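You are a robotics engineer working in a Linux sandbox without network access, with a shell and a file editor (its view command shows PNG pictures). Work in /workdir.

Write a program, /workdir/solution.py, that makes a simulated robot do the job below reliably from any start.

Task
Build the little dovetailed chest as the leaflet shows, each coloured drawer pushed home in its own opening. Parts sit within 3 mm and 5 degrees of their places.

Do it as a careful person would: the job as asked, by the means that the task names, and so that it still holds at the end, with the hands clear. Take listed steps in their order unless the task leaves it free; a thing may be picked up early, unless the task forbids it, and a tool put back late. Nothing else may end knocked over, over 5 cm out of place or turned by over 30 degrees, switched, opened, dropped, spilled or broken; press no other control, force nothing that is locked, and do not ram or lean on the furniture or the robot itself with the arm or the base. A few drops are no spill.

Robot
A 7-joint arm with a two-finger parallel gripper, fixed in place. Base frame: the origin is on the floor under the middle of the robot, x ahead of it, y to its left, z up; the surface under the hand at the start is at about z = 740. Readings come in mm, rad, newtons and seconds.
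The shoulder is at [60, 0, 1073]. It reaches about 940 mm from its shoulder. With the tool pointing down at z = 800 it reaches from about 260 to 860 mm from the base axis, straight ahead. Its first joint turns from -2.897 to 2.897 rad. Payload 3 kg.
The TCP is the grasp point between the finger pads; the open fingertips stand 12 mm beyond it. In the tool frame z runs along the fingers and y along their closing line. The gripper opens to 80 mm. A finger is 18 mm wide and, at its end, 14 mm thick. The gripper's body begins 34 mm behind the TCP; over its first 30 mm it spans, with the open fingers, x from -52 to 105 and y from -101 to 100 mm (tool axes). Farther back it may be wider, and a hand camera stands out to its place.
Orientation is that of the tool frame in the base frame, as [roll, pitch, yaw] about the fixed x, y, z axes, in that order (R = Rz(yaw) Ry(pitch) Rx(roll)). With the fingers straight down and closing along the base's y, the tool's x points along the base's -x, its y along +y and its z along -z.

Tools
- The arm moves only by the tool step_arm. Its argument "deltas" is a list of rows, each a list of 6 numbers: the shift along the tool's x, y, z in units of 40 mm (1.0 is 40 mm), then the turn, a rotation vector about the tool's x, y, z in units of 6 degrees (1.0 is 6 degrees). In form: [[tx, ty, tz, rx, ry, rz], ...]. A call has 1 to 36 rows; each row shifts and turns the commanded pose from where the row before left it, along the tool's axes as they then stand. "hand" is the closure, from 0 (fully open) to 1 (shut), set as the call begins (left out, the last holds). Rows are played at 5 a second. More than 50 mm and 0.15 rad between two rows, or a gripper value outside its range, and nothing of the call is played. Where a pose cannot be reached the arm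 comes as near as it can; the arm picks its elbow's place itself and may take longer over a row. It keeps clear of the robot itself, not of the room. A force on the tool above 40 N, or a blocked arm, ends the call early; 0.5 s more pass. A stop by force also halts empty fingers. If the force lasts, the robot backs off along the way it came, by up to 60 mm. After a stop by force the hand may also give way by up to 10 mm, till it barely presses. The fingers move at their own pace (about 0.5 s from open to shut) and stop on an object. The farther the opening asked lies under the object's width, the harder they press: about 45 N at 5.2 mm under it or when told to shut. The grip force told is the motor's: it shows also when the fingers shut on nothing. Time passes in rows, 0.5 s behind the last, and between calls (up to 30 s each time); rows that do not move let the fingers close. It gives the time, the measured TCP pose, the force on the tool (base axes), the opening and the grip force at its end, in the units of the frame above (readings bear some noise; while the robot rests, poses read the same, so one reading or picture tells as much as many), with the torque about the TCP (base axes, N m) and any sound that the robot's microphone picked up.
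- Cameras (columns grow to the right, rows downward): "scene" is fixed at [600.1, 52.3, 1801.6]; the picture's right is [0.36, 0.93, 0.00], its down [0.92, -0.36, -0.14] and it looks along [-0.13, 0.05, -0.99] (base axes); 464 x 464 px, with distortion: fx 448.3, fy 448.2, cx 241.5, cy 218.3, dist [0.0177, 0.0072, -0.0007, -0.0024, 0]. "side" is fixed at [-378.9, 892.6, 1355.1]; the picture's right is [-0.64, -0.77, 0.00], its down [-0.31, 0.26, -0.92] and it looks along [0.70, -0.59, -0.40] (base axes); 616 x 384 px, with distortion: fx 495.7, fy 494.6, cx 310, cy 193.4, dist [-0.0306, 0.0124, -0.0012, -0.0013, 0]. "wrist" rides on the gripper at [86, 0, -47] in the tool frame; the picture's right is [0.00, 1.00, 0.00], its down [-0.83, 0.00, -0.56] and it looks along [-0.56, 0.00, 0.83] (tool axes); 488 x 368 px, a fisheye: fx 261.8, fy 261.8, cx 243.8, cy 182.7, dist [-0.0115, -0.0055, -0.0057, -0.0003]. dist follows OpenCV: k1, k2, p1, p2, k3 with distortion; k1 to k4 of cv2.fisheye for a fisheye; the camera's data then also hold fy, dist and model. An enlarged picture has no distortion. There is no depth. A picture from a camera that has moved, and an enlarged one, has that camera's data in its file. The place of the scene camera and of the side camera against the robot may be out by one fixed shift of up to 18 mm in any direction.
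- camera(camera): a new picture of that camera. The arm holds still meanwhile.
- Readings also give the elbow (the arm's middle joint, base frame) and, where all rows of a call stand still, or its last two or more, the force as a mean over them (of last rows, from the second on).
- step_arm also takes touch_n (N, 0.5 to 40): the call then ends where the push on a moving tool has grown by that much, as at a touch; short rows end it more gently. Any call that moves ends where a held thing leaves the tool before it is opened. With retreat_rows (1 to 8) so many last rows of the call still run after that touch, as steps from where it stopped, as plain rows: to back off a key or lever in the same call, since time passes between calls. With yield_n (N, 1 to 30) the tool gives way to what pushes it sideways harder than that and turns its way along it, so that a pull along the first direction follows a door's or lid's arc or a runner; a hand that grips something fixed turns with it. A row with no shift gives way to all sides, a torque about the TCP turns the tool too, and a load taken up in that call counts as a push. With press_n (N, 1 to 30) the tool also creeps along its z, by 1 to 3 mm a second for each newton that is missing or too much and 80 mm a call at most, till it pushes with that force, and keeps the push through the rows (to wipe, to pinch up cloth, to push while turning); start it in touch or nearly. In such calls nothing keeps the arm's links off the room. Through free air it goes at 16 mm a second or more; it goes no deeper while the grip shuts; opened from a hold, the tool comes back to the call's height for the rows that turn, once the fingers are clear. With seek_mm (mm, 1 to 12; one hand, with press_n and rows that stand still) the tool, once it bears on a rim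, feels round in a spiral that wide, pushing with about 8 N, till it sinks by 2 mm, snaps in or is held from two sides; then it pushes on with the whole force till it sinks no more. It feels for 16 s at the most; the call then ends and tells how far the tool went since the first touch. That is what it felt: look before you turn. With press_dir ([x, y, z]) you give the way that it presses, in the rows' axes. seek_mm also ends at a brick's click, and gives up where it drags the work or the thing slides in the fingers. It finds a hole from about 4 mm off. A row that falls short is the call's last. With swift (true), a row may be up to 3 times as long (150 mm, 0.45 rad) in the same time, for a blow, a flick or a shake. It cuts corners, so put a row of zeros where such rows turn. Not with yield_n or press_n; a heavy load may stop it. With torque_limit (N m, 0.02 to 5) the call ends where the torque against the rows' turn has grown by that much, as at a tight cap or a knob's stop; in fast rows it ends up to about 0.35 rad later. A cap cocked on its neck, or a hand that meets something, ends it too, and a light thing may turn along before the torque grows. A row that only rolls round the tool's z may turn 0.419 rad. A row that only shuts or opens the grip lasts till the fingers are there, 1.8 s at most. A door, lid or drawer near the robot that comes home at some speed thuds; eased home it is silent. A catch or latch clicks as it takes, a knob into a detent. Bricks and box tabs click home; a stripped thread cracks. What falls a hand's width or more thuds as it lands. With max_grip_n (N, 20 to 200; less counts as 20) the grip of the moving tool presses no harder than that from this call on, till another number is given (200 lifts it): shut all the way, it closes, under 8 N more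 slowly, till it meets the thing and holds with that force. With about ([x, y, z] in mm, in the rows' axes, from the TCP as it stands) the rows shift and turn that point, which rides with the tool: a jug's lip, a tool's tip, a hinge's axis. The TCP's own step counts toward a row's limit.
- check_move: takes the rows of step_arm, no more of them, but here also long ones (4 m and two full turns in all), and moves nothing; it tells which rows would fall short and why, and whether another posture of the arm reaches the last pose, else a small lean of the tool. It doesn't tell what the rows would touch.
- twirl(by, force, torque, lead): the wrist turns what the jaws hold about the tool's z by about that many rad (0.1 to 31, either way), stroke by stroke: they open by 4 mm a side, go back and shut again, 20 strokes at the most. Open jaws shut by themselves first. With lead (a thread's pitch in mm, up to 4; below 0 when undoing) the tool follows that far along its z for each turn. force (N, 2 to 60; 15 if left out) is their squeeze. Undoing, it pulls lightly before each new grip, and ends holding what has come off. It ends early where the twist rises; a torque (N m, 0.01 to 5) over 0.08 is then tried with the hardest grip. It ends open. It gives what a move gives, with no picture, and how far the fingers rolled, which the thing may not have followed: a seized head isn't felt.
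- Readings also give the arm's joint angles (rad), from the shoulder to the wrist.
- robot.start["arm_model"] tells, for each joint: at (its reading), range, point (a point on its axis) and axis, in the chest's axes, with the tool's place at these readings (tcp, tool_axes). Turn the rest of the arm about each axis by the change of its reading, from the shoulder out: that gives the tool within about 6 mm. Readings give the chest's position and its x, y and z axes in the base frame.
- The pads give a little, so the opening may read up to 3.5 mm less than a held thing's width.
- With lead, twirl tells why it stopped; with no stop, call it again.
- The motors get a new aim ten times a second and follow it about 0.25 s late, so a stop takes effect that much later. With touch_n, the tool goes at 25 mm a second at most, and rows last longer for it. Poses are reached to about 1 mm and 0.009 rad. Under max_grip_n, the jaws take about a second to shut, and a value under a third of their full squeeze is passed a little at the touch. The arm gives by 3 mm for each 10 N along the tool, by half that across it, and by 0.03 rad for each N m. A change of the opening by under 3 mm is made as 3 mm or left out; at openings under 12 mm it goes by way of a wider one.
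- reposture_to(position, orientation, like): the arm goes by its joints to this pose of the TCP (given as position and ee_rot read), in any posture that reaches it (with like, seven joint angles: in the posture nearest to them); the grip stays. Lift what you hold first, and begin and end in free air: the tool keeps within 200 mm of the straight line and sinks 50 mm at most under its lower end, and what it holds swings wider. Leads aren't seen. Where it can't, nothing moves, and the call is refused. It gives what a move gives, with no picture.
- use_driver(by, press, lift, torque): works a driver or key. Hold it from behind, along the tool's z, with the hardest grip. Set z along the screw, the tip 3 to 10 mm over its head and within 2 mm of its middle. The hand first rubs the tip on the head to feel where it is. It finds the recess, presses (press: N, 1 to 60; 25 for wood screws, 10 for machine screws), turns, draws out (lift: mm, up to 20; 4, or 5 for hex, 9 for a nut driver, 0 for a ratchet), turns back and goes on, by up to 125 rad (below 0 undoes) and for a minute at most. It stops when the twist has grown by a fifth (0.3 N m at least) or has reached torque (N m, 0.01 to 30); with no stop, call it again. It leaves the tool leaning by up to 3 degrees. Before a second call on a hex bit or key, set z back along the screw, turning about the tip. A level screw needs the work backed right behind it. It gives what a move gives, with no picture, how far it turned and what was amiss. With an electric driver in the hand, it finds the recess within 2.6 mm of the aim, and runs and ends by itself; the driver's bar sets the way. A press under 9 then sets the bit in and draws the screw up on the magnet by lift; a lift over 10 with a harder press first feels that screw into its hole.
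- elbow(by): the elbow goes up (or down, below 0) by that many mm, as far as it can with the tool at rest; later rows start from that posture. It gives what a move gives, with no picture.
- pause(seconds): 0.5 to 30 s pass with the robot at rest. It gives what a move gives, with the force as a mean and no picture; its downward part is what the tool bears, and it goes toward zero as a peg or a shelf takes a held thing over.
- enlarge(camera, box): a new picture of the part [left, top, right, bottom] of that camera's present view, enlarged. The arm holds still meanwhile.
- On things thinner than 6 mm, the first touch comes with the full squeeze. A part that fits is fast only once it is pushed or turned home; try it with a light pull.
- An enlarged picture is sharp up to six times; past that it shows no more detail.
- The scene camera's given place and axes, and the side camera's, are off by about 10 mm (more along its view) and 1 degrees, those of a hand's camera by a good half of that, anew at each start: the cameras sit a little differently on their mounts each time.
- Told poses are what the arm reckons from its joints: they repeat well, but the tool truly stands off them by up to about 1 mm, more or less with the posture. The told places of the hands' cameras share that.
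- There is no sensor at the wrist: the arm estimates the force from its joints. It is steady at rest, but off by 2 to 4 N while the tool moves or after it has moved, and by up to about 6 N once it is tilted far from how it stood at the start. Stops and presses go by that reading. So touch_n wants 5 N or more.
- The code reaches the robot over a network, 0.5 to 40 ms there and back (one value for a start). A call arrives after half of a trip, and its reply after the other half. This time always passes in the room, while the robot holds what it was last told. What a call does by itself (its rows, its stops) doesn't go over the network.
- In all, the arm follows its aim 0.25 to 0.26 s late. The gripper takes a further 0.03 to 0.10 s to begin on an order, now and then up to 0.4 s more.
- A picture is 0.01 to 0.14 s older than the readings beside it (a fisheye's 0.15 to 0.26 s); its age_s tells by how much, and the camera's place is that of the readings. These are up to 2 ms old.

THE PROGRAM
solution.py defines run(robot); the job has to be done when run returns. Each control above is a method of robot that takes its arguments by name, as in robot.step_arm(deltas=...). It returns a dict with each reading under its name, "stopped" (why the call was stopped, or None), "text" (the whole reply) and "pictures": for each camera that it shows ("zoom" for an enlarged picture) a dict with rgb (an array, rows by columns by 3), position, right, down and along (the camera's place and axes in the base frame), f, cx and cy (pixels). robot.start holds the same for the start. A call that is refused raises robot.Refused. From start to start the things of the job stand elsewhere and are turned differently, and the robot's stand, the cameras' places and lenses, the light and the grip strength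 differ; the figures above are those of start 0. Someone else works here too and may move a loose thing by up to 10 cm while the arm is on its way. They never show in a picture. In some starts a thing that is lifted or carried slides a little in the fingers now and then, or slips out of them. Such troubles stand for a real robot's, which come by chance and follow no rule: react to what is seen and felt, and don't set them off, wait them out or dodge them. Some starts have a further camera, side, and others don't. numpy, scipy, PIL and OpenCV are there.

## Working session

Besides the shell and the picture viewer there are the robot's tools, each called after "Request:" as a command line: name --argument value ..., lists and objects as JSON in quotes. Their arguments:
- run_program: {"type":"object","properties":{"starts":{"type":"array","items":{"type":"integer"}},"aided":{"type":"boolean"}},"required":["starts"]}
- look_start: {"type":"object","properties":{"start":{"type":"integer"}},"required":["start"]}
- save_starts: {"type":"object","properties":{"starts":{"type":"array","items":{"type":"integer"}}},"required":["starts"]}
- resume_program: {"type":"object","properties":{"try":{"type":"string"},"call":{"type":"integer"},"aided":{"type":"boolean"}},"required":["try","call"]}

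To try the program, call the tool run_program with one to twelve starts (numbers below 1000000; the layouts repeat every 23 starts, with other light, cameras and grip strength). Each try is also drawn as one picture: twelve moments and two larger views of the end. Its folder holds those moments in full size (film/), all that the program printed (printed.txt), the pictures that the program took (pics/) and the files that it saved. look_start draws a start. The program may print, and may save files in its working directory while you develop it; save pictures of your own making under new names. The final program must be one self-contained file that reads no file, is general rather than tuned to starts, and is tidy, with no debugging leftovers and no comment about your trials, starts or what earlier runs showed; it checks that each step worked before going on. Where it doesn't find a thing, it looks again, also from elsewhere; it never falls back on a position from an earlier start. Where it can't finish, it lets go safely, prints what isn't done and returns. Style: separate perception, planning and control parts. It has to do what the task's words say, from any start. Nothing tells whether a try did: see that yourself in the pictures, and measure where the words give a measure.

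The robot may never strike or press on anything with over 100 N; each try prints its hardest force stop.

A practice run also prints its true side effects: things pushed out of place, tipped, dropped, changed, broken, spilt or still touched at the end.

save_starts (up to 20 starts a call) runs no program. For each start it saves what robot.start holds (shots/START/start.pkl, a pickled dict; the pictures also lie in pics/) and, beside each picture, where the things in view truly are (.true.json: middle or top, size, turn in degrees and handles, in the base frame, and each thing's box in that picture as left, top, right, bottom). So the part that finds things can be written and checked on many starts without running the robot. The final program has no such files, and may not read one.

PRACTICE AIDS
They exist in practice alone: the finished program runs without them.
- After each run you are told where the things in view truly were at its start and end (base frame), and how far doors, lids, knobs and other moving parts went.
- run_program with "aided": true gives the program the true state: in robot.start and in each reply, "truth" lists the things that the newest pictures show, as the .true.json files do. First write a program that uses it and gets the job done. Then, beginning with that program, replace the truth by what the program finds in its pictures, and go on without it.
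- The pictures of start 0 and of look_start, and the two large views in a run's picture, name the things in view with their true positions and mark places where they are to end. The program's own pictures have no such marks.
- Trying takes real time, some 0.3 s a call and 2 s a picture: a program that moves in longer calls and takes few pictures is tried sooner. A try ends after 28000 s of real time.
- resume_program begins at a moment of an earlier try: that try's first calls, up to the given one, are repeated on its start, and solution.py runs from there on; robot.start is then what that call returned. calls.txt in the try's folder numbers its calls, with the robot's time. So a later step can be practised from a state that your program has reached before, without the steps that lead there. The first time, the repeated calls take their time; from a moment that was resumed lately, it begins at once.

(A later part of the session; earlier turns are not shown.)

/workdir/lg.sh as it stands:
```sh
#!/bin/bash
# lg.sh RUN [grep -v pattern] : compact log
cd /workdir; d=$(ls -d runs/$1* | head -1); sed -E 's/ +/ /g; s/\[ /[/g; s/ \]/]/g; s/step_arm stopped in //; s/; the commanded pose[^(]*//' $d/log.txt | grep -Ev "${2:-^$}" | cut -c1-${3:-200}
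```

Request:
run_program --starts '[1,2,3,4]'

```text
start 1: the program ran to its end; ended at 170 s after 98 calls; force stops 0; side effects: none; picture: runs/022_start1/film.png
truly, at the start (base frame, mm): chest base middle [524.0, 181.0, 753.0], turned -25.0 degrees; chest side middle [608.0, 521.0, 803.0], turned 84.0 degrees; chest side middle [601.0, 457.0, 803.0], turned -96.0 degrees; chest back panel middle [511.0, 482.0, 791.0], turned -96.0 degrees; chest divider middle [412.0, 371.0, 772.0], turned -96.0 degrees; chest shelf middle [424.0, 579.0, 771.0], turned -40.0 degrees; chest top middle [562.0, 363.0, 768.0], turned -6.0 degrees; red brad drawer middle [635.0, -110.0, 769.0], turned -101.0 degrees; yellow brad drawer middle [391.0, 13.0, 769.0], turned -173.0 degrees; blue brad drawer middle [393.0, -103.0, 769.0], turned -45.0 degrees; green brad drawer middle [630.0, 3.0, 769.0], turned 50.0 degrees; drawer board middle [505.0, -51.0, 745.0], turned -89.0 degrees; carcase board middle [509.0, 437.0, 751.0], turned -96.0 degrees
truly, at the end (base frame, mm): chest base middle [524.0, 209.0, 753.0], turned -10.0 degrees; chest side middle [701.0, 546.0, 753.0], turned -154.0 degrees; chest side middle [589.0, 197.0, 806.0], turned -10.0 degrees; chest back panel middle [511.0, 482.0, 791.0], turned -96.0 degrees; chest divider middle [412.0, 371.0, 772.0], turned -96.0 degrees; chest shelf middle [424.0, 579.0, 771.0], turned -40.0 degrees; chest top middle [562.0, 363.0, 768.0], turned -6.0 degrees; red brad drawer middle [635.0, -110.0, 769.0], turned -101.0 degrees; yellow brad drawer middle [391.0, 13.0, 769.0], turned -173.0 degrees; blue brad drawer middle [393.0, -103.0, 769.0], turned -45.0 degrees; green brad drawer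 middle [630.0, 3.0, 769.0], turned 50.0 degrees; carcase board middle [509.0, 437.0, 751.0], turned -96.0 degrees; chest leaflet middle [869.0, 197.0, 873.0], turned -93.0 degrees
<run_path>.Trouble: stopped in row 7: the held thing left the tool; the commanded pose is now the measured one

start 2: the program ran to its end; ended at 614 s after 436 calls; force stops 0; side effects: none; picture: runs/022_start2/film.png
truly, at the start (base frame, mm): chest base middle [271.0, 528.0, 753.0], turned -109.0 degrees; chest side middle [53.0, 853.0, 803.0], turned 139.0 degrees; chest side middle [101.0, 811.0, 803.0], turned -41.0 degrees; chest back panel middle [29.0, 751.0, 791.0], turned -41.0 degrees; chest divider middle [62.0, 606.0, 772.0], turned -41.0 degrees; chest shelf middle [-96.0, 736.0, 772.0], turned 1.0 degrees; chest top middle [195.0, 768.0, 768.0], turned 51.0 degrees; red brad drawer middle [586.0, 364.0, 769.0], turned -60.0 degrees; yellow brad drawer middle [331.0, 256.0, 765.0], turned -11.0 degrees; blue brad drawer middle [396.0, 189.0, 765.0], turned -56.0 degrees; green brad drawer middle [411.0, 460.0, 766.0], turned -122.0 degrees; drawer board middle [462.0, 344.0, 745.0], turned -45.0 degrees
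truly, at the end (base frame, mm): chest base middle [240.0, 467.0, 753.0], turned 146.0 degrees; chest side middle [295.0, 430.0, 806.0], turned -34.0 degrees; chest side middle [185.0, 503.0, 806.0], turned 146.0 degrees; chest back panel middle [218.0, 434.0, 806.0], turned -34.0 degrees; chest divider middle [243.0, 471.0, 782.0], turned -34.0 degrees; chest shelf middle [243.0, 470.0, 824.0], turned -34.0 degrees; chest top middle [239.0, 467.0, 863.0], turned 146.0 degrees; red brad drawer middle [273.0, 459.0, 784.0], turned 146.0 degrees; yellow brad drawer middle [220.0, 494.0, 784.0], turned 146.0 degrees; blue brad drawer middle [273.0, 459.0, 827.0], turned 146.0 degrees; green brad drawer middle [220.0, 494.0, 827.0], turned 146.0 degrees; chest leaflet middle [546.0, 695.0, 873.0], turned -37.0 degrees; drawer board middle [462.0, 344.0, 745.0], turned -45.0 degrees; carcase board middle [65.0, 723.0, 751.0], turned -41.0 degrees

start 3: the program ran to its end; ended at 638 s after 434 calls; force stops 0; side effects: none; picture: runs/022_start3/film.png
truly, at the start (base frame, mm): chest base middle [333.0, 447.0, 753.0], turned 150.0 degrees; chest side middle [112.0, 749.0, 803.0], turned 139.0 degrees; chest side middle [160.0, 707.0, 803.0], turned -41.0 degrees; chest back panel middle [89.0, 647.0, 791.0], turned -41.0 degrees; chest divider middle [123.0, 502.0, 772.0], turned -41.0 degrees; chest shelf middle [-7.0, 576.0, 772.0], turned 179.0 degrees; chest top middle [253.0, 650.0, 768.0], turned 165.0 degrees; red brad drawer middle [643.0, 279.0, 769.0], turned 72.0 degrees; yellow brad drawer middle [440.0, 243.0, 769.0], turned -128.0 degrees; blue brad drawer middle [467.0, 112.0, 769.0], turned -49.0 degrees; green brad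 drawer middle [484.0, 354.0, 769.0], turned -160.0 degrees; drawer board middle [514.0, 248.0, 745.0], turned -48.0 degrees
truly, at the end (base frame, mm): chest base middle [326.0, 458.0, 753.0], turned 17.0 degrees; chest side middle [262.0, 438.0, 806.0], turned -163.0 degrees; chest side middle [390.0, 477.0, 806.0], turned 17.0 degrees; chest back panel middle [315.0, 495.0, 806.0], turned -163.0 degrees; chest divider middle [327.0, 453.0, 782.0], turned -163.0 degrees; chest shelf middle [327.0, 453.0, 824.0], turned -163.0 degrees; chest top middle [326.0, 458.0, 864.0], turned 17.0 degrees; red brad drawer middle [299.0, 437.0, 784.0], turned 17.0 degrees; yellow brad drawer middle [359.0, 456.0, 784.0], turned 17.0 degrees; blue brad drawer middle [298.0, 437.0, 827.0], turned 17.0 degrees; green brad drawer middle [359.0, 456.0, 827.0], turned 17.0 degrees; drawer board middle [514.0, 248.0, 745.0], turned -48.0 degrees; chest leaflet middle [487.0, 715.0, 873.0], turned -48.0 degrees; carcase board middle [124.0, 620.0, 751.0], turned -41.0 degrees

start 4: the program ran to its end; ended at 593 s after 423 calls; force stops 0; side effects: none; picture: runs/022_start4/film.png
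truly, at the start (base frame, mm): chest base middle [291.0, 436.0, 753.0], turned 39.0 degrees; chest side middle [56.0, 795.0, 803.0], turned 141.0 degrees; chest side middle [106.0, 754.0, 803.0], turned -39.0 degrees; chest back panel middle [36.0, 693.0, 791.0], turned -39.0 degrees; chest divider middle [73.0, 548.0, 772.0], turned -39.0 degrees; chest shelf middle [-61.0, 633.0, 772.0], turned -90.0 degrees; chest top middle [219.0, 692.0, 768.0], turned -145.0 degrees; red brad drawer middle [599.0, 282.0, 766.0], turned -172.0 degrees; yellow brad drawer middle [360.0, 268.0, 769.0], turned 104.0 degrees; blue brad drawer middle [506.0, 161.0, 769.0], turned -25.0 degrees; green brad drawer middle [465.0, 409.0, 769.0], turned -157.0 degrees; carcase board middle [72.0, 666.0, 751.0], turned -39.0 degrees
truly, at the end (base frame, mm): chest base middle [291.0, 438.0, 753.0], turned 144.0 degrees; chest side middle [344.0, 399.0, 806.0], turned -36.0 degrees; chest side middle [237.0, 477.0, 806.0], turned 144.0 degrees; chest back panel middle [268.0, 406.0, 806.0], turned -36.0 degrees; chest divider middle [294.0, 442.0, 782.0], turned -36.0 degrees; chest shelf middle [294.0, 442.0, 824.0], turned -36.0 degrees; chest top middle [291.0, 438.0, 864.0], turned -36.0 degrees; red brad drawer middle [323.0, 429.0, 784.0], turned 144.0 degrees; yellow brad drawer middle [272.0, 466.0, 784.0], turned 144.0 degrees; blue brad drawer middle [324.0, 429.0, 827.0], turned 144.0 degrees; green brad drawer middle [272.0, 466.0, 827.0], turned 144.0 degrees; chest leaflet middle [541.0, 676.0, 873.0], turned -48.0 degrees; drawer board middle [470.0, 292.0, 745.0], turned -25.0 degrees; carcase board middle [72.0, 666.0, 751.0], turned -39.0 degrees
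```

```bash
cd /workdir && ./lg.sh 022_start1 "follow|line up|find|watch|calib view" | tail -22 | cut -c1-170; for s in 2 3 4; do echo S$s; ./lg.sh 022_start$s | grep -E "TROUBLE|STOPPED|SOUND|calibrated|stage|site|cpu" | cut -c1-150; done; ls runs/022_start1/film
```

```text
[96 166s] grip left side 12.00 [0.5 1.1 0.6]
[98 170s] STOPPED row 7: the held thing left the tool(2.20 0.00 -1.10)
[98 170s] SOUND (heard: thud)
[98 170s] TROUBLE stopped in row 7: the held thing left the tool
[98 170s] Traceback (most recent call last):
 File "solution.py", line 2223, in run
 SCRIPT(b) if SCRIPT else b.build()
 ~~~~~~~^^
 File "solution.py", line 2079, in build
 self.fit(todo)
 ~~~~~~~~^^^^^^
 File "solution.py", line 2048, in fit
 self.insert(body, self.fetch(body))
 ~~~~~~~~~~~^^^^^^^^^^^^^^^^^^^^^^^^
 File "solution.py", line 1941, in insert
 self.mover.travel(seat @ inv(body.pose))
 ~~~~~~~~~~~~~~~~~^^^^^^^^^^^^^^^^^^^^^^^
 File "solution.py", line 1642, in travel
 raise Trouble(arm.stopped)
<run_path>.Trouble: stopped in row 7: the held thing left the tool

[98 170s] cpu 53.12
S2
[21 42s] calibrated 0.85 86.38 [-2.14 0.93 9.23 -0.05 -0.06 -0.01] [270.66 528.53 752.8 0.03 0.01 -109.38]
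[74 132s] site cost 2.38
[74 132s] site [240.38 468.58 752.68 0.08 -0.14 145.67]
[159 246s] stage divider [333.56 610.77 760.6 -0. -0. -123.09]
[162 250s] TROUBLE the divider is not where it was
[307 430s] stage yellow [333.99 609.12 758. 0. -0. 86.46]
[436 614s] cpu 110.46
S3
[21 43s] calibrated 0.87 94.87 [1.34 -2.29 -3.07 -0.11 -0.21 -0.45] [333.47 447.03 753.03 -0.02 -0.09 149.83]
[69 134s] site cost 0.90
[69 134s] site [333.45 447.05 752.91 -0.04 -0.01 14.77]
[246 361s] STOPPED row 3: it sank and bears again, or is held from two sides(-0.70 0.00 2.60)
[294 422s] stage yellow [342.67 318.08 758. 0. -0. 15.28]
[434 638s] cpu 110.44
S4
[21 43s] calibrated 0.87 77.04 [2.4 0.36 2.12 -0.07 0.54 0.18] [291.61 436.14 753.18 -0.04 -0. 39.49]
[59 119s] site cost 1.30
[59 119s] site [291.4 435.97 752.95 0.02 0.09 144.45]
[241 331s] stage red [363.08 575.21 758. 0. -0. 83.51]
[423 593s] cpu 95.02
00_0s.png
01_11s.png
02_28s.png
03_43s.png
04_79s.png
05_85s.png
06_99s.png
07_108s.png
08_121s.png
09_145s.png
10_155s.png
11_170s.png
```

View /workdir/runs/022_start1/film.png

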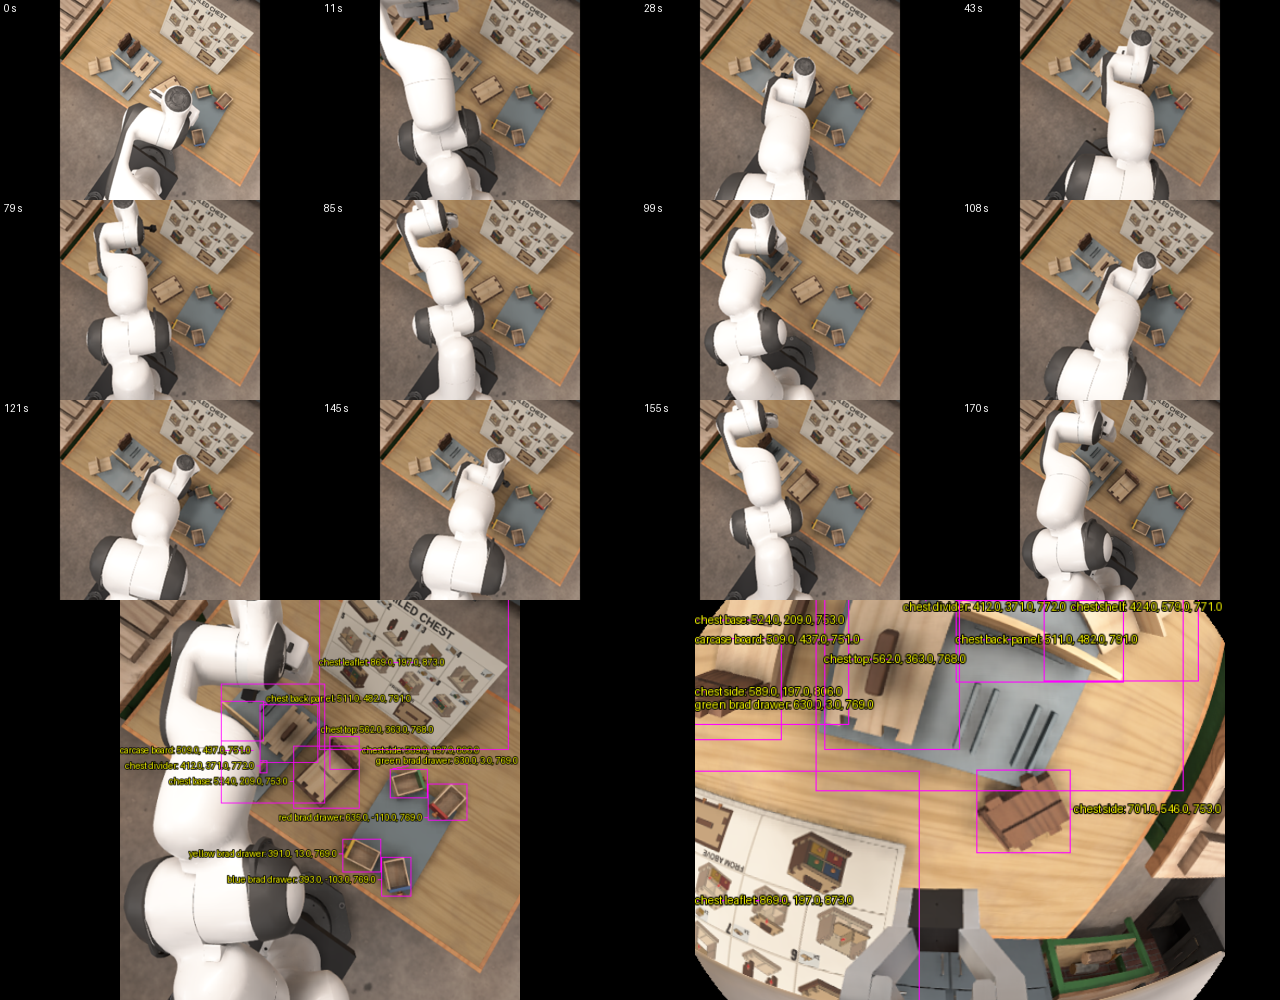

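Request:
run_program --starts '[5,6,7,8,9,10,11,12,13,14,15,16]'

```text
start 5: the program ran to its end; ended at 514 s after 327 calls; force stops 0; side effects: none; picture: runs/023_start5/film.png
truly, at the start (base frame, mm): chest base middle [417.0, 553.0, 753.0], turned -48.0 degrees; chest side middle [216.0, 840.0, 803.0], turned 118.0 degrees; chest side middle [246.0, 783.0, 803.0], turned -62.0 degrees; chest back panel middle [158.0, 753.0, 791.0], turned -62.0 degrees; chest divider middle [138.0, 606.0, 772.0], turned -62.0 degrees; chest shelf middle [81.0, 711.0, 772.0], turned -62.0 degrees; chest top middle [266.0, 683.0, 768.0], turned 28.0 degrees; red brad drawer middle [623.0, 345.0, 769.0], turned -164.0 degrees; yellow brad drawer middle [381.0, 282.0, 766.0], turned -153.0 degrees; blue brad drawer middle [515.0, 167.0, 767.0], turned -69.0 degrees; green brad drawer middle [510.0, 442.0, 769.0], turned -18.0 degrees; carcase board middle [181.0, 714.0, 751.0], turned -62.0 degrees
truly, at the end (base frame, mm): chest base middle [419.0, 581.0, 753.0], turned -108.0 degrees; chest side middle [440.0, 645.0, 806.0], turned 72.0 degrees; chest side middle [400.0, 518.0, 806.0], turned -108.0 degrees; chest back panel middle [458.0, 570.0, 806.0], turned 72.0 degrees; chest divider middle [414.0, 583.0, 782.0], turned 73.0 degrees; chest shelf middle [416.0, 584.0, 824.0], turned 72.0 degrees; chest top middle [420.0, 581.0, 863.0], turned -108.0 degrees; red brad drawer middle [418.0, 615.0, 784.0], turned -108.0 degrees; yellow brad drawer middle [254.0, 663.0, 769.0], turned -79.0 degrees; blue brad drawer middle [515.0, 167.0, 767.0], turned -69.0 degrees; green brad drawer middle [510.0, 442.0, 769.0], turned -18.0 degrees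; carcase board middle [181.0, 714.0, 751.0], turned -62.0 degrees; chest leaflet middle [572.0, 768.0, 873.0], turned -43.0 degrees; drawer board middle [532.0, 344.0, 745.0], turned -45.0 degrees
<run_path>.Trouble: stopped in row 4: the held thing left the tool; the commanded pose is now the measured one

start 6: the program ran to its end; ended at 195 s after 110 calls; force stops 0; side effects: none; picture: runs/023_start6/film.png
truly, at the start (base frame, mm): chest base middle [650.0, 104.0, 753.0], turned -12.0 degrees; chest side middle [620.0, 536.0, 803.0], turned 95.0 degrees; chest side middle [625.0, 473.0, 803.0], turned -85.0 degrees; chest back panel middle [533.0, 480.0, 791.0], turned -85.0 degrees; chest divider middle [455.0, 353.0, 772.0], turned -85.0 degrees; chest shelf middle [421.0, 491.0, 772.0], turned -94.0 degrees; chest top middle [655.0, 365.0, 768.0], turned -72.0 degrees; red brad drawer middle [659.0, -177.0, 769.0], turned -141.0 degrees; yellow brad drawer middle [398.0, -85.0, 769.0], turned 154.0 degrees; blue brad drawer middle [436.0, -206.0, 769.0], turned -92.0 degrees; green brad drawer middle [590.0, -46.0, 769.0], turned -137.0 degrees; drawer board middle [522.0, -122.0, 745.0], turned -82.0 degrees; chest leaflet middle [860.0, 81.0, 873.0], turned -92.0 degrees
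truly, at the end (base frame, mm): chest base middle [529.0, 163.0, 753.0], turned -26.0 degrees; chest side middle [470.0, 192.0, 806.0], turned 154.0 degrees; chest side middle [589.0, 134.0, 806.0], turned -27.0 degrees; chest back panel middle [526.0, 481.0, 791.0], turned -85.0 degrees; chest divider middle [455.0, 353.0, 772.0], turned -85.0 degrees; chest shelf middle [421.0, 491.0, 772.0], turned -94.0 degrees; chest top middle [655.0, 365.0, 768.0], turned -72.0 degrees; red brad drawer middle [659.0, -177.0, 769.0], turned -141.0 degrees; yellow brad drawer middle [398.0, -85.0, 769.0], turned 154.0 degrees; blue brad drawer middle [436.0, -206.0, 769.0], turned -92.0 degrees; green brad drawer middle [590.0, -46.0, 769.0], turned -137.0 degrees; carcase board middle [538.0, 435.0, 751.0], turned -85.0 degrees
<run_path>.Trouble: stopped in row 5: the held thing left the tool; the commanded pose is now the measured one

start 7: the program ran to its end; ended at 577 s after 426 calls; force stops 0; side effects: none; picture: runs/023_start7/film.png
truly, at the start (base frame, mm): chest base middle [639.0, 140.0, 753.0], turned -104.0 degrees; chest side middle [627.0, 508.0, 803.0], turned 92.0 degrees; chest side middle [630.0, 444.0, 803.0], turned -88.0 degrees; chest back panel middle [537.0, 455.0, 791.0], turned -88.0 degrees; chest divider middle [454.0, 332.0, 772.0], turned -88.0 degrees; chest shelf middle [425.0, 519.0, 772.0], turned 95.0 degrees; chest top middle [603.0, 345.0, 768.0], turned 2.0 degrees; red brad drawer middle [604.0, -240.0, 769.0], turned -80.0 degrees; yellow brad drawer middle [457.0, -73.0, 769.0], turned 168.0 degrees; blue brad drawer middle [460.0, -219.0, 769.0], turned -137.0 degrees; green brad drawer middle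 [649.0, -129.0, 769.0], turned -41.0 degrees; drawer board middle [541.0, -146.0, 745.0], turned -106.0 degrees
truly, at the end (base frame, mm): chest base middle [639.0, 140.0, 753.0], turned -15.0 degrees; chest side middle [575.0, 157.0, 806.0], turned 165.0 degrees; chest side middle [703.0, 123.0, 806.0], turned -14.0 degrees; chest back panel middle [649.0, 178.0, 806.0], turned 165.0 degrees; chest divider middle [638.0, 135.0, 782.0], turned 165.0 degrees; chest shelf middle [638.0, 135.0, 824.0], turned -15.0 degrees; chest top middle [639.0, 140.0, 864.0], turned 165.0 degrees; red brad drawer middle [605.0, 137.0, 784.0], turned -15.0 degrees; yellow brad drawer middle [666.0, 121.0, 784.0], turned -15.0 degrees; blue brad drawer middle [605.0, 137.0, 827.0], turned -15.0 degrees; green brad drawer middle [666.0, 121.0, 827.0], turned -15.0 degrees; chest leaflet middle [840.0, 90.0, 873.0], turned -91.0 degrees; drawer board middle [541.0, -146.0, 745.0], turned -106.0 degrees; carcase board middle [541.0, 410.0, 751.0], turned -88.0 degrees

start 8: the program ran to its end; ended at 609 s after 431 calls; force stops 0; side effects: none; picture: runs/023_start8/film.png
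truly, at the start (base frame, mm): chest base middle [412.0, 536.0, 753.0], turned 118.0 degrees; chest side middle [133.0, 777.0, 803.0], turned 141.0 degrees; chest side middle [183.0, 737.0, 803.0], turned -39.0 degrees; chest back panel middle [114.0, 674.0, 791.0], turned -39.0 degrees; chest divider middle [152.0, 531.0, 772.0], turned -39.0 degrees; chest shelf middle [36.0, 614.0, 772.0], turned 90.0 degrees; chest top middle [241.0, 652.0, 768.0], turned 51.0 degrees; red brad drawer middle [656.0, 263.0, 769.0], turned -48.0 degrees; yellow brad drawer middle [428.0, 240.0, 769.0], turned 4.0 degrees; blue brad drawer middle [573.0, 179.0, 768.0], turned 6.0 degrees; green brad drawer middle [545.0, 422.0, 769.0], turned -145.0 degrees; carcase board middle [150.0, 648.0, 751.0], turned -39.0 degrees
truly, at the end (base frame, mm): chest base middle [344.0, 507.0, 753.0], turned 30.0 degrees; chest side middle [287.0, 474.0, 806.0], turned -150.0 degrees; chest side middle [402.0, 540.0, 806.0], turned 30.0 degrees; chest back panel middle [325.0, 541.0, 806.0], turned -150.0 degrees; chest divider middle [347.0, 503.0, 782.0], turned -150.0 degrees; chest shelf middle [347.0, 503.0, 824.0], turned 30.0 degrees; chest top middle [344.0, 507.0, 863.0], turned 30.0 degrees; red brad drawer middle [322.0, 481.0, 784.0], turned 30.0 degrees; yellow brad drawer middle [378.0, 513.0, 784.0], turned 30.0 degrees; blue brad drawer middle [322.0, 481.0, 827.0], turned 30.0 degrees; green brad drawer middle [377.0, 512.0, 827.0], turned 30.0 degrees; drawer board middle [547.0, 306.0, 745.0], turned -48.0 degrees; chest leaflet middle [602.0, 666.0, 873.0], turned -36.0 degrees; carcase board middle [150.0, 648.0, 751.0], turned -39.0 degrees

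start 9: the program ran to its end; ended at 600 s after 429 calls; force stops 0; side effects: none; picture: runs/023_start9/film.png
truly, at the start (base frame, mm): chest base middle [375.0, 512.0, 753.0], turned 74.0 degrees; chest side middle [222.0, 833.0, 803.0], turned 122.0 degrees; chest side middle [257.0, 778.0, 803.0], turned -58.0 degrees; chest back panel middle [171.0, 742.0, 791.0], turned -58.0 degrees; chest divider middle [161.0, 593.0, 772.0], turned -58.0 degrees; chest shelf middle [96.0, 695.0, 772.0], turned -58.0 degrees; chest top middle [330.0, 688.0, 768.0], turned 46.0 degrees; red brad drawer middle [702.0, 350.0, 769.0], turned -80.0 degrees; yellow brad drawer middle [466.0, 297.0, 769.0], turned 174.0 degrees; blue brad drawer middle [560.0, 162.0, 769.0], turned 136.0 degrees; green brad drawer middle [618.0, 463.0, 766.0], turned 135.0 degrees; drawer board middle [589.0, 291.0, 745.0], turned -42.0 degrees
truly, at the end (base frame, mm): chest base middle [376.0, 517.0, 753.0], turned 16.0 degrees; chest side middle [312.0, 499.0, 806.0], turned -164.0 degrees; chest side middle [440.0, 536.0, 806.0], turned 16.0 degrees; chest back panel middle [365.0, 555.0, 806.0], turned -164.0 degrees; chest divider middle [377.0, 512.0, 782.0], turned -164.0 degrees; chest shelf middle [378.0, 513.0, 824.0], turned -164.0 degrees; chest top middle [376.0, 517.0, 864.0], turned 16.0 degrees; red brad drawer middle [348.0, 497.0, 784.0], turned 16.0 degrees; yellow brad drawer middle [408.0, 515.0, 784.0], turned 16.0 degrees; blue brad drawer middle [348.0, 497.0, 827.0], turned 16.0 degrees; green brad drawer middle [410.0, 515.0, 827.0], turned 16.0 degrees; drawer board middle [589.0, 291.0, 745.0], turned -42.0 degrees; carcase board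 middle [197.0, 705.0, 751.0], turned -58.0 degrees; chest leaflet middle [588.0, 778.0, 873.0], turned -44.0 degrees

start 10: the program ran to its end; ended at 638 s after 405 calls; force stops 0; side effects: none; picture: runs/023_start10/film.png
truly, at the start (base frame, mm): chest base middle [590.0, -219.0, 753.0], turned -27.0 degrees; chest side middle [866.0, 52.0, 803.0], turned 40.0 degrees; chest side middle [817.0, 11.0, 803.0], turned -140.0 degrees; chest back panel middle [769.0, 90.0, 791.0], turned -140.0 degrees; chest divider middle [620.0, 79.0, 772.0], turned -140.0 degrees; chest shelf middle [748.0, 219.0, 772.0], turned 24.0 degrees; chest top middle [746.0, -93.0, 768.0], turned 119.0 degrees; red brad drawer middle [367.0, -451.0, 769.0], turned 172.0 degrees; yellow brad drawer middle [264.0, -193.0, 766.0], turned 126.0 degrees; blue brad drawer middle [210.0, -360.0, 766.0], turned 14.0 degrees; green brad drawer middle [428.0, -330.0, 769.0], turned -135.0 degrees
truly, at the end (base frame, mm): chest base middle [586.0, -220.0, 753.0], turned -162.0 degrees; chest side middle [649.0, -200.0, 806.0], turned 18.0 degrees; chest side middle [523.0, -241.0, 806.0], turned -162.0 degrees; chest back panel middle [598.0, -258.0, 806.0], turned 18.0 degrees; chest divider middle [585.0, -215.0, 782.0], turned 18.0 degrees; chest shelf middle [584.0, -216.0, 824.0], turned -162.0 degrees; chest top middle [586.0, -220.0, 864.0], turned -162.0 degrees; red brad drawer middle [613.0, -200.0, 784.0], turned -162.0 degrees; yellow brad drawer middle [264.0, -193.0, 766.0], turned 126.0 degrees; blue brad drawer middle [612.0, -200.0, 827.0], turned -162.0 degrees; green brad drawer middle [553.0, -219.0, 784.0], turned -162.0 degrees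; carcase board middle [736.0, 60.0, 751.0], turned -140.0 degrees; crepe rubber cleaning stick middle [1018.0, 537.0, 817.0], turned -137.0 degrees; rough ash board middle [1103.0, 453.0, 813.0], turned 135.0 degrees; rough cherry board middle [1163.0, 392.0, 813.0], turned 136.0 degrees; rough oak board middle [1223.0, 332.0, 813.0], turned 136.0 degrees
<run_path>.Trouble: there is no place to look at the green from

start 11: the program ran to its end; ended at 650 s after 413 calls; force stops 0; side effects: none; picture: runs/023_start11/film.png
truly, at the start (base frame, mm): chest base middle [371.0, 499.0, 753.0], turned -119.0 degrees; chest side middle [167.0, 830.0, 803.0], turned 127.0 degrees; chest side middle [206.0, 779.0, 803.0], turned -53.0 degrees; chest back panel middle [123.0, 736.0, 791.0], turned -53.0 degrees; chest divider middle [125.0, 587.0, 772.0], turned -53.0 degrees; chest shelf middle [22.0, 721.0, 772.0], turned -100.0 degrees; chest top middle [289.0, 719.0, 768.0], turned 52.0 degrees; red brad drawer middle [609.0, 320.0, 769.0], turned -45.0 degrees; yellow brad drawer middle [429.0, 285.0, 769.0], turned -132.0 degrees; blue brad drawer middle [555.0, 209.0, 769.0], turned 146.0 degrees; green brad drawer middle [560.0, 419.0, 769.0], turned -109.0 degrees; drawer board middle [525.0, 311.0, 745.0], turned -45.0 degrees
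truly, at the end (base frame, mm): chest base middle [302.0, 468.0, 753.0], turned 122.0 degrees; chest side middle [338.0, 412.0, 806.0], turned -57.0 degrees; chest side middle [261.0, 533.0, 807.0], turned 122.0 degrees; chest back panel middle [268.0, 448.0, 806.0], turned -58.0 degrees; chest divider middle [307.0, 470.0, 782.0], turned -58.0 degrees; chest shelf middle [306.0, 470.0, 824.0], turned -58.0 degrees; chest top middle [301.0, 467.0, 863.0], turned 124.0 degrees; red brad drawer middle [329.0, 447.0, 784.0], turned 122.0 degrees; yellow brad drawer middle [296.0, 500.0, 784.0], turned 122.0 degrees; blue brad drawer middle [329.0, 447.0, 826.0], turned 122.0 degrees; green brad drawer middle [295.0, 501.0, 826.0], turned 122.0 degrees; drawer board middle [525.0, 311.0, 745.0], turned -45.0 degrees; carcase board middle [152.0, 701.0, 751.0], turned -53.0 degrees; chest leaflet middle [517.0, 819.0, 873.0], turned -44.0 degrees

start 12: the program ran to its end; ended at 681 s after 455 calls; force stops 0; side effects: none; picture: runs/023_start12/film.png
truly, at the start (base frame, mm): chest base middle [422.0, 607.0, 753.0], turned -96.0 degrees; chest side middle [171.0, 849.0, 803.0], turned 138.0 degrees; chest side middle [219.0, 806.0, 803.0], turned -42.0 degrees; chest back panel middle [147.0, 748.0, 791.0], turned -42.0 degrees; chest divider middle [178.0, 602.0, 772.0], turned -42.0 degrees; chest shelf middle [67.0, 661.0, 772.0], turned -45.0 degrees; chest top middle [272.0, 719.0, 768.0], turned 48.0 degrees; red brad drawer middle [667.0, 374.0, 769.0], turned -10.0 degrees; yellow brad drawer middle [477.0, 308.0, 769.0], turned 163.0 degrees; blue brad drawer middle [612.0, 257.0, 769.0], turned -69.0 degrees; green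 brad drawer middle [569.0, 516.0, 767.0], turned 31.0 degrees; drawer board middle [546.0, 355.0, 745.0], turned -33.0 degrees
truly, at the end (base frame, mm): chest base middle [409.0, 575.0, 753.0], turned -111.0 degrees; chest side middle [434.0, 637.0, 806.0], turned 69.0 degrees; chest side middle [385.0, 513.0, 806.0], turned -111.0 degrees; chest back panel middle [446.0, 560.0, 806.0], turned 69.0 degrees; chest divider middle [405.0, 577.0, 782.0], turned 69.0 degrees; chest shelf middle [405.0, 577.0, 824.0], turned 69.0 degrees; chest top middle [410.0, 575.0, 863.0], turned -111.0 degrees; red brad drawer middle [410.0, 609.0, 784.0], turned -111.0 degrees; yellow brad drawer middle [388.0, 551.0, 784.0], turned -111.0 degrees; blue brad drawer middle [410.0, 609.0, 827.0], turned -111.0 degrees; green brad drawer middle [388.0, 550.0, 827.0], turned -111.0 degrees; carcase board middle [182.0, 719.0, 751.0], turned -42.0 degrees; chest leaflet middle [566.0, 830.0, 873.0], turned -44.0 degrees; drawer board middle [546.0, 355.0, 745.0], turned -33.0 degrees

start 13: the program ran to its end; ended at 596 s after 400 calls; force stops 0; side effects: none; picture: runs/023_start13/film.png
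truly, at the start (base frame, mm): chest base middle [374.0, 571.0, 753.0], turned -69.0 degrees; chest side middle [108.0, 846.0, 803.0], turned 134.0 degrees; chest side middle [153.0, 800.0, 803.0], turned -46.0 degrees; chest back panel middle [76.0, 747.0, 791.0], turned -46.0 degrees; chest divider middle [97.0, 599.0, 772.0], turned -46.0 degrees; chest shelf middle [-9.0, 693.0, 772.0], turned -45.0 degrees; chest top middle [200.0, 709.0, 768.0], turned 44.0 degrees; red brad drawer middle [578.0, 307.0, 769.0], turned 68.0 degrees; yellow brad drawer middle [406.0, 345.0, 769.0], turned -80.0 degrees; blue brad drawer middle [487.0, 214.0, 769.0], turned -152.0 degrees; green brad drawer middle [522.0, 484.0, 769.0], turned 62.0 degrees; drawer board middle [520.0, 340.0, 745.0], turned -33.0 degrees
truly, at the end (base frame, mm): chest base middle [375.0, 573.0, 753.0], turned -55.0 degrees; chest side middle [338.0, 627.0, 806.0], turned 125.0 degrees; chest side middle [413.0, 518.0, 806.0], turned -55.0 degrees; chest back panel middle [407.0, 596.0, 806.0], turned 125.0 degrees; chest divider middle [371.0, 570.0, 782.0], turned 125.0 degrees; chest shelf middle [372.0, 570.0, 824.0], turned 125.0 degrees; chest top middle [375.0, 573.0, 864.0], turned -55.0 degrees; red brad drawer middle [348.0, 592.0, 784.0], turned -55.0 degrees; yellow brad drawer middle [384.0, 541.0, 784.0], turned -55.0 degrees; blue brad drawer middle [348.0, 592.0, 827.0], turned -55.0 degrees; green brad drawer middle [384.0, 540.0, 827.0], turned -55.0 degrees; drawer board middle [520.0, 340.0, 745.0], turned -33.0 degrees; carcase board middle [109.0, 716.0, 751.0], turned -46.0 degrees; chest leaflet middle [591.0, 684.0, 873.0], turned -38.0 degrees

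start 14: the program ran to its end; ended at 196 s after 108 calls; force stops 0; side effects: none; picture: runs/023_start14/film.png
truly, at the start (base frame, mm): chest base middle [568.0, 257.0, 753.0], turned 17.0 degrees; chest side middle [588.0, 605.0, 803.0], turned 72.0 degrees; chest side middle [568.0, 544.0, 803.0], turned -108.0 degrees; chest back panel middle [486.0, 587.0, 791.0], turned -108.0 degrees; chest divider middle [364.0, 501.0, 772.0], turned -108.0 degrees; chest shelf middle [409.0, 682.0, 772.0], turned -44.0 degrees; chest top middle [509.0, 460.0, 768.0], turned -18.0 degrees; red brad drawer middle [527.0, -26.0, 769.0], turned -86.0 degrees; yellow brad drawer middle [364.0, 108.0, 769.0], turned 163.0 degrees; blue brad drawer middle [318.0, -52.0, 767.0], turned 167.0 degrees; green brad drawer middle [552.0, 93.0, 769.0], turned -74.0 degrees; carcase board middle [473.0, 544.0, 751.0], turned -108.0 degrees; chest leaflet middle [804.0, 323.0, 873.0], turned -87.0 degrees; drawer board middle [458.0, 21.0, 745.0], turned -86.0 degrees
truly, at the end (base frame, mm): chest base middle [600.0, 256.0, 753.0], turned -103.0 degrees; chest side middle [614.0, 320.0, 806.0], turned 77.0 degrees; chest side middle [585.0, 191.0, 806.0], turned -103.0 degrees; chest back panel middle [487.0, 590.0, 791.0], turned -108.0 degrees; chest divider middle [364.0, 501.0, 772.0], turned -108.0 degrees; chest shelf middle [409.0, 682.0, 772.0], turned -44.0 degrees; chest top middle [509.0, 460.0, 768.0], turned -18.0 degrees; red brad drawer middle [527.0, -26.0, 769.0], turned -86.0 degrees; yellow brad drawer middle [364.0, 108.0, 769.0], turned 163.0 degrees; blue brad drawer middle [318.0, -52.0, 767.0], turned 167.0 degrees; green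 brad drawer middle [552.0, 93.0, 769.0], turned -74.0 degrees; carcase board middle [473.0, 544.0, 751.0], turned -108.0 degrees; chest leaflet middle [804.0, 323.0, 873.0], turned -87.0 degrees
<run_path>.Trouble: stopped in row 1: the held thing left the tool; the commanded pose is now the measured one

start 15: the program ran to its end; ended at 625 s after 442 calls; force stops 0; side effects: none; picture: runs/023_start15/film.png
truly, at the start (base frame, mm): chest base middle [485.0, 222.0, 753.0], turned -170.0 degrees; chest side middle [546.0, 580.0, 803.0], turned 103.0 degrees; chest side middle [560.0, 518.0, 803.0], turned -77.0 degrees; chest back panel middle [467.0, 512.0, 791.0], turned -77.0 degrees; chest divider middle [408.0, 376.0, 772.0], turned -77.0 degrees; chest shelf middle [382.0, 492.0, 772.0], turned -77.0 degrees; chest top middle [553.0, 416.0, 768.0], turned 13.0 degrees; red brad drawer middle [571.0, -181.0, 769.0], turned 163.0 degrees; yellow brad drawer middle [438.0, 22.0, 769.0], turned 3.0 degrees; blue brad drawer middle [383.0, -123.0, 769.0], turned -162.0 degrees; green brad drawer middle [601.0, -51.0, 769.0], turned 151.0 degrees; drawer board middle [461.0, -88.0, 745.0], turned -106.0 degrees
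truly, at the end (base frame, mm): chest base middle [478.0, 188.0, 753.0], turned 114.0 degrees; chest side middle [505.0, 127.0, 806.0], turned -66.0 degrees; chest side middle [451.0, 248.0, 806.0], turned 114.0 degrees; chest back panel middle [442.0, 172.0, 806.0], turned -66.0 degrees; chest divider middle [483.0, 190.0, 782.0], turned -66.0 degrees; chest shelf middle [482.0, 189.0, 824.0], turned -66.0 degrees; chest top middle [478.0, 188.0, 863.0], turned 114.0 degrees; red brad drawer middle [501.0, 164.0, 784.0], turned 114.0 degrees; yellow brad drawer middle [476.0, 221.0, 784.0], turned 114.0 degrees; blue brad drawer middle [501.0, 164.0, 827.0], turned 114.0 degrees; green brad drawer middle [476.0, 220.0, 827.0], turned 114.0 degrees; chest leaflet middle [808.0, 210.0, 873.0], turned -98.0 degrees; carcase board middle [479.0, 469.0, 751.0], turned -77.0 degrees; drawer board middle [461.0, -88.0, 745.0], turned -106.0 degrees

start 16: the program ran to its end; ended at 655 s after 475 calls; force stops 0; side effects: none; picture: runs/023_start16/film.png
truly, at the start (base frame, mm): chest base middle [710.0, 96.0, 753.0], turned 51.0 degrees; chest side middle [710.0, 491.0, 803.0], turned 90.0 degrees; chest side middle [710.0, 427.0, 803.0], turned -90.0 degrees; chest back panel middle [618.0, 442.0, 791.0], turned -90.0 degrees; chest divider middle [530.0, 322.0, 772.0], turned -90.0 degrees; chest shelf middle [517.0, 535.0, 771.0], turned 38.0 degrees; chest top middle [743.0, 299.0, 768.0], turned 56.0 degrees; red brad drawer middle [722.0, -229.0, 769.0], turned 15.0 degrees; yellow brad drawer middle [472.0, -12.0, 765.0], turned -130.0 degrees; blue brad drawer middle [493.0, -236.0, 769.0], turned 119.0 degrees; green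 brad drawer middle [618.0, -173.0, 769.0], turned -139.0 degrees; carcase board middle [620.0, 397.0, 751.0], turned -90.0 degrees
truly, at the end (base frame, mm): chest base middle [711.0, 106.0, 753.0], turned 7.0 degrees; chest side middle [645.0, 98.0, 806.0], turned -173.0 degrees; chest side middle [776.0, 114.0, 806.0], turned 7.0 degrees; chest back panel middle [705.0, 145.0, 806.0], turned -173.0 degrees; chest divider middle [711.0, 101.0, 782.0], turned -173.0 degrees; chest shelf middle [711.0, 101.0, 824.0], turned 7.0 degrees; chest top middle [711.0, 106.0, 864.0], turned 7.0 degrees; red brad drawer middle [680.0, 91.0, 784.0], turned 7.0 degrees; yellow brad drawer middle [743.0, 98.0, 784.0], turned 7.0 degrees; blue brad drawer middle [680.0, 90.0, 827.0], turned 7.0 degrees; green brad drawer middle [743.0, 98.0, 827.0], turned 7.0 degrees; drawer board middle [620.0, -133.0, 745.0], turned -90.0 degrees; chest leaflet middle [956.0, 87.0, 873.0], turned -88.0 degrees; carcase board middle [620.0, 397.0, 751.0], turned -90.0 degrees
```

```bash
cd /workdir; for s in 5 6 7 8 9 10 11 12 13 14 15 16; do echo S$s; ./lg.sh 023_start$s/ | grep -E "TROUBLE|STOPPED|SOUND|stage|site cost|Error" | grep -v "it sank" | cut -c1-110; done
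```

```text
S5
S6
S7
S8
S9
S10
S11
S12
S13
S14
S15
S16sed: can't read runs/023_start5/calls.txt/log.txt: Not a directory
sed: can't read runs/023_start6/calls.txt/log.txt: Not a directory
sed: can't read runs/023_start7/calls.txt/log.txt: Not a directory
sed: can't read runs/023_start8/calls.txt/log.txt: Not a directory
sed: can't read runs/023_start9/calls.txt/log.txt: Not a directory
sed: can't read runs/023_start10/calls.txt/log.txt: Not a directory
sed: can't read runs/023_start11/calls.txt/log.txt: Not a directory
sed: can't read runs/023_start12/calls.txt/log.txt: Not a directory
sed: can't read runs/023_start13/calls.txt/log.txt: Not a directory
sed: can't read runs/023_start14/calls.txt/log.txt: Not a directory
sed: can't read runs/023_start15/calls.txt/log.txt: Not a directory
sed: can't read runs/023_start16/calls.txt/log.txt: Not a directory
```

```bash
cd /workdir; ls; wc -l src/*.py dev/*.py; cat build.sh lg.sh resume.sh
```

```text
__pycache__
bak
build.sh
dev
lg.sh
mont.py
pics
resume.sh
runs
shots
solution.py
src
start0
tr.py
v
xlib.py
   109 src/a_geometry.py
   265 src/b_models.py
   173 src/c_views.py
   237 src/d_search.py
   258 src/e_eye.py
    69 src/g_kinematics.py
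   413 src/h_planning.py
   102 src/k_control.py
   158 src/m_scout.py
   304 src/p_job.py
     1 dev/_resume.py
   138 dev/debug.py
    56 dev/lib.py
    15 dev/m2.py
   143 dev/meas.py
    29 dev/s_capture.py
    23 dev/s_fine.py
    14 dev/t1.py
     7 dev/t10.py
     5 dev/t11.py
     9 dev/t12.py
     5 dev/t13.py
    10 dev/t2.py
    31 dev/t3.py
    19 dev/t4.py
    10 dev/t5.py
    23 dev/t6.py
    11 dev/t7.py
    21 dev/t8.py
    19 dev/t9.py
    15 dev/t_kin.py
    42 dev/x_collect.py
    28 dev/x_survey.py
  2762 total
#!/bin/bash
# build.sh [dev files...]  -> solution.py
cd /workdir; cat src/[a-s]_*.py "$@" > solution.py; python3 -m py_compile solution.py
#!/bin/bash
# lg.sh RUN [grep -v pattern] : compact log
cd /workdir; d=$(ls -d runs/$1* | head -1); sed -E 's/ +/ /g; s/\[ /[/g; s/ \]/]/g; s/step_arm stopped in //; s/; the commanded pose[^(]*//' $d/log.txt | grep -Ev "${2:-^$}" | cut -c1-${3:-200}
#!/bin/bash
# resume.sh runs/NNN_startS CALL [script.py] -> solution.py that resumes from that checkpoint
cd /workdir; python3 - "$1" "$2" > dev/_resume.py <<'P'
import sys,zlib,base64
print("RESUME = %r"%base64.b64encode(zlib.compress(open("%s/ck%03d.pkl"%(sys.argv[1],int(sys.argv[2])),"rb").read())).decode())
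P
./build.sh dev/debug.py dev/_resume.py $3
```

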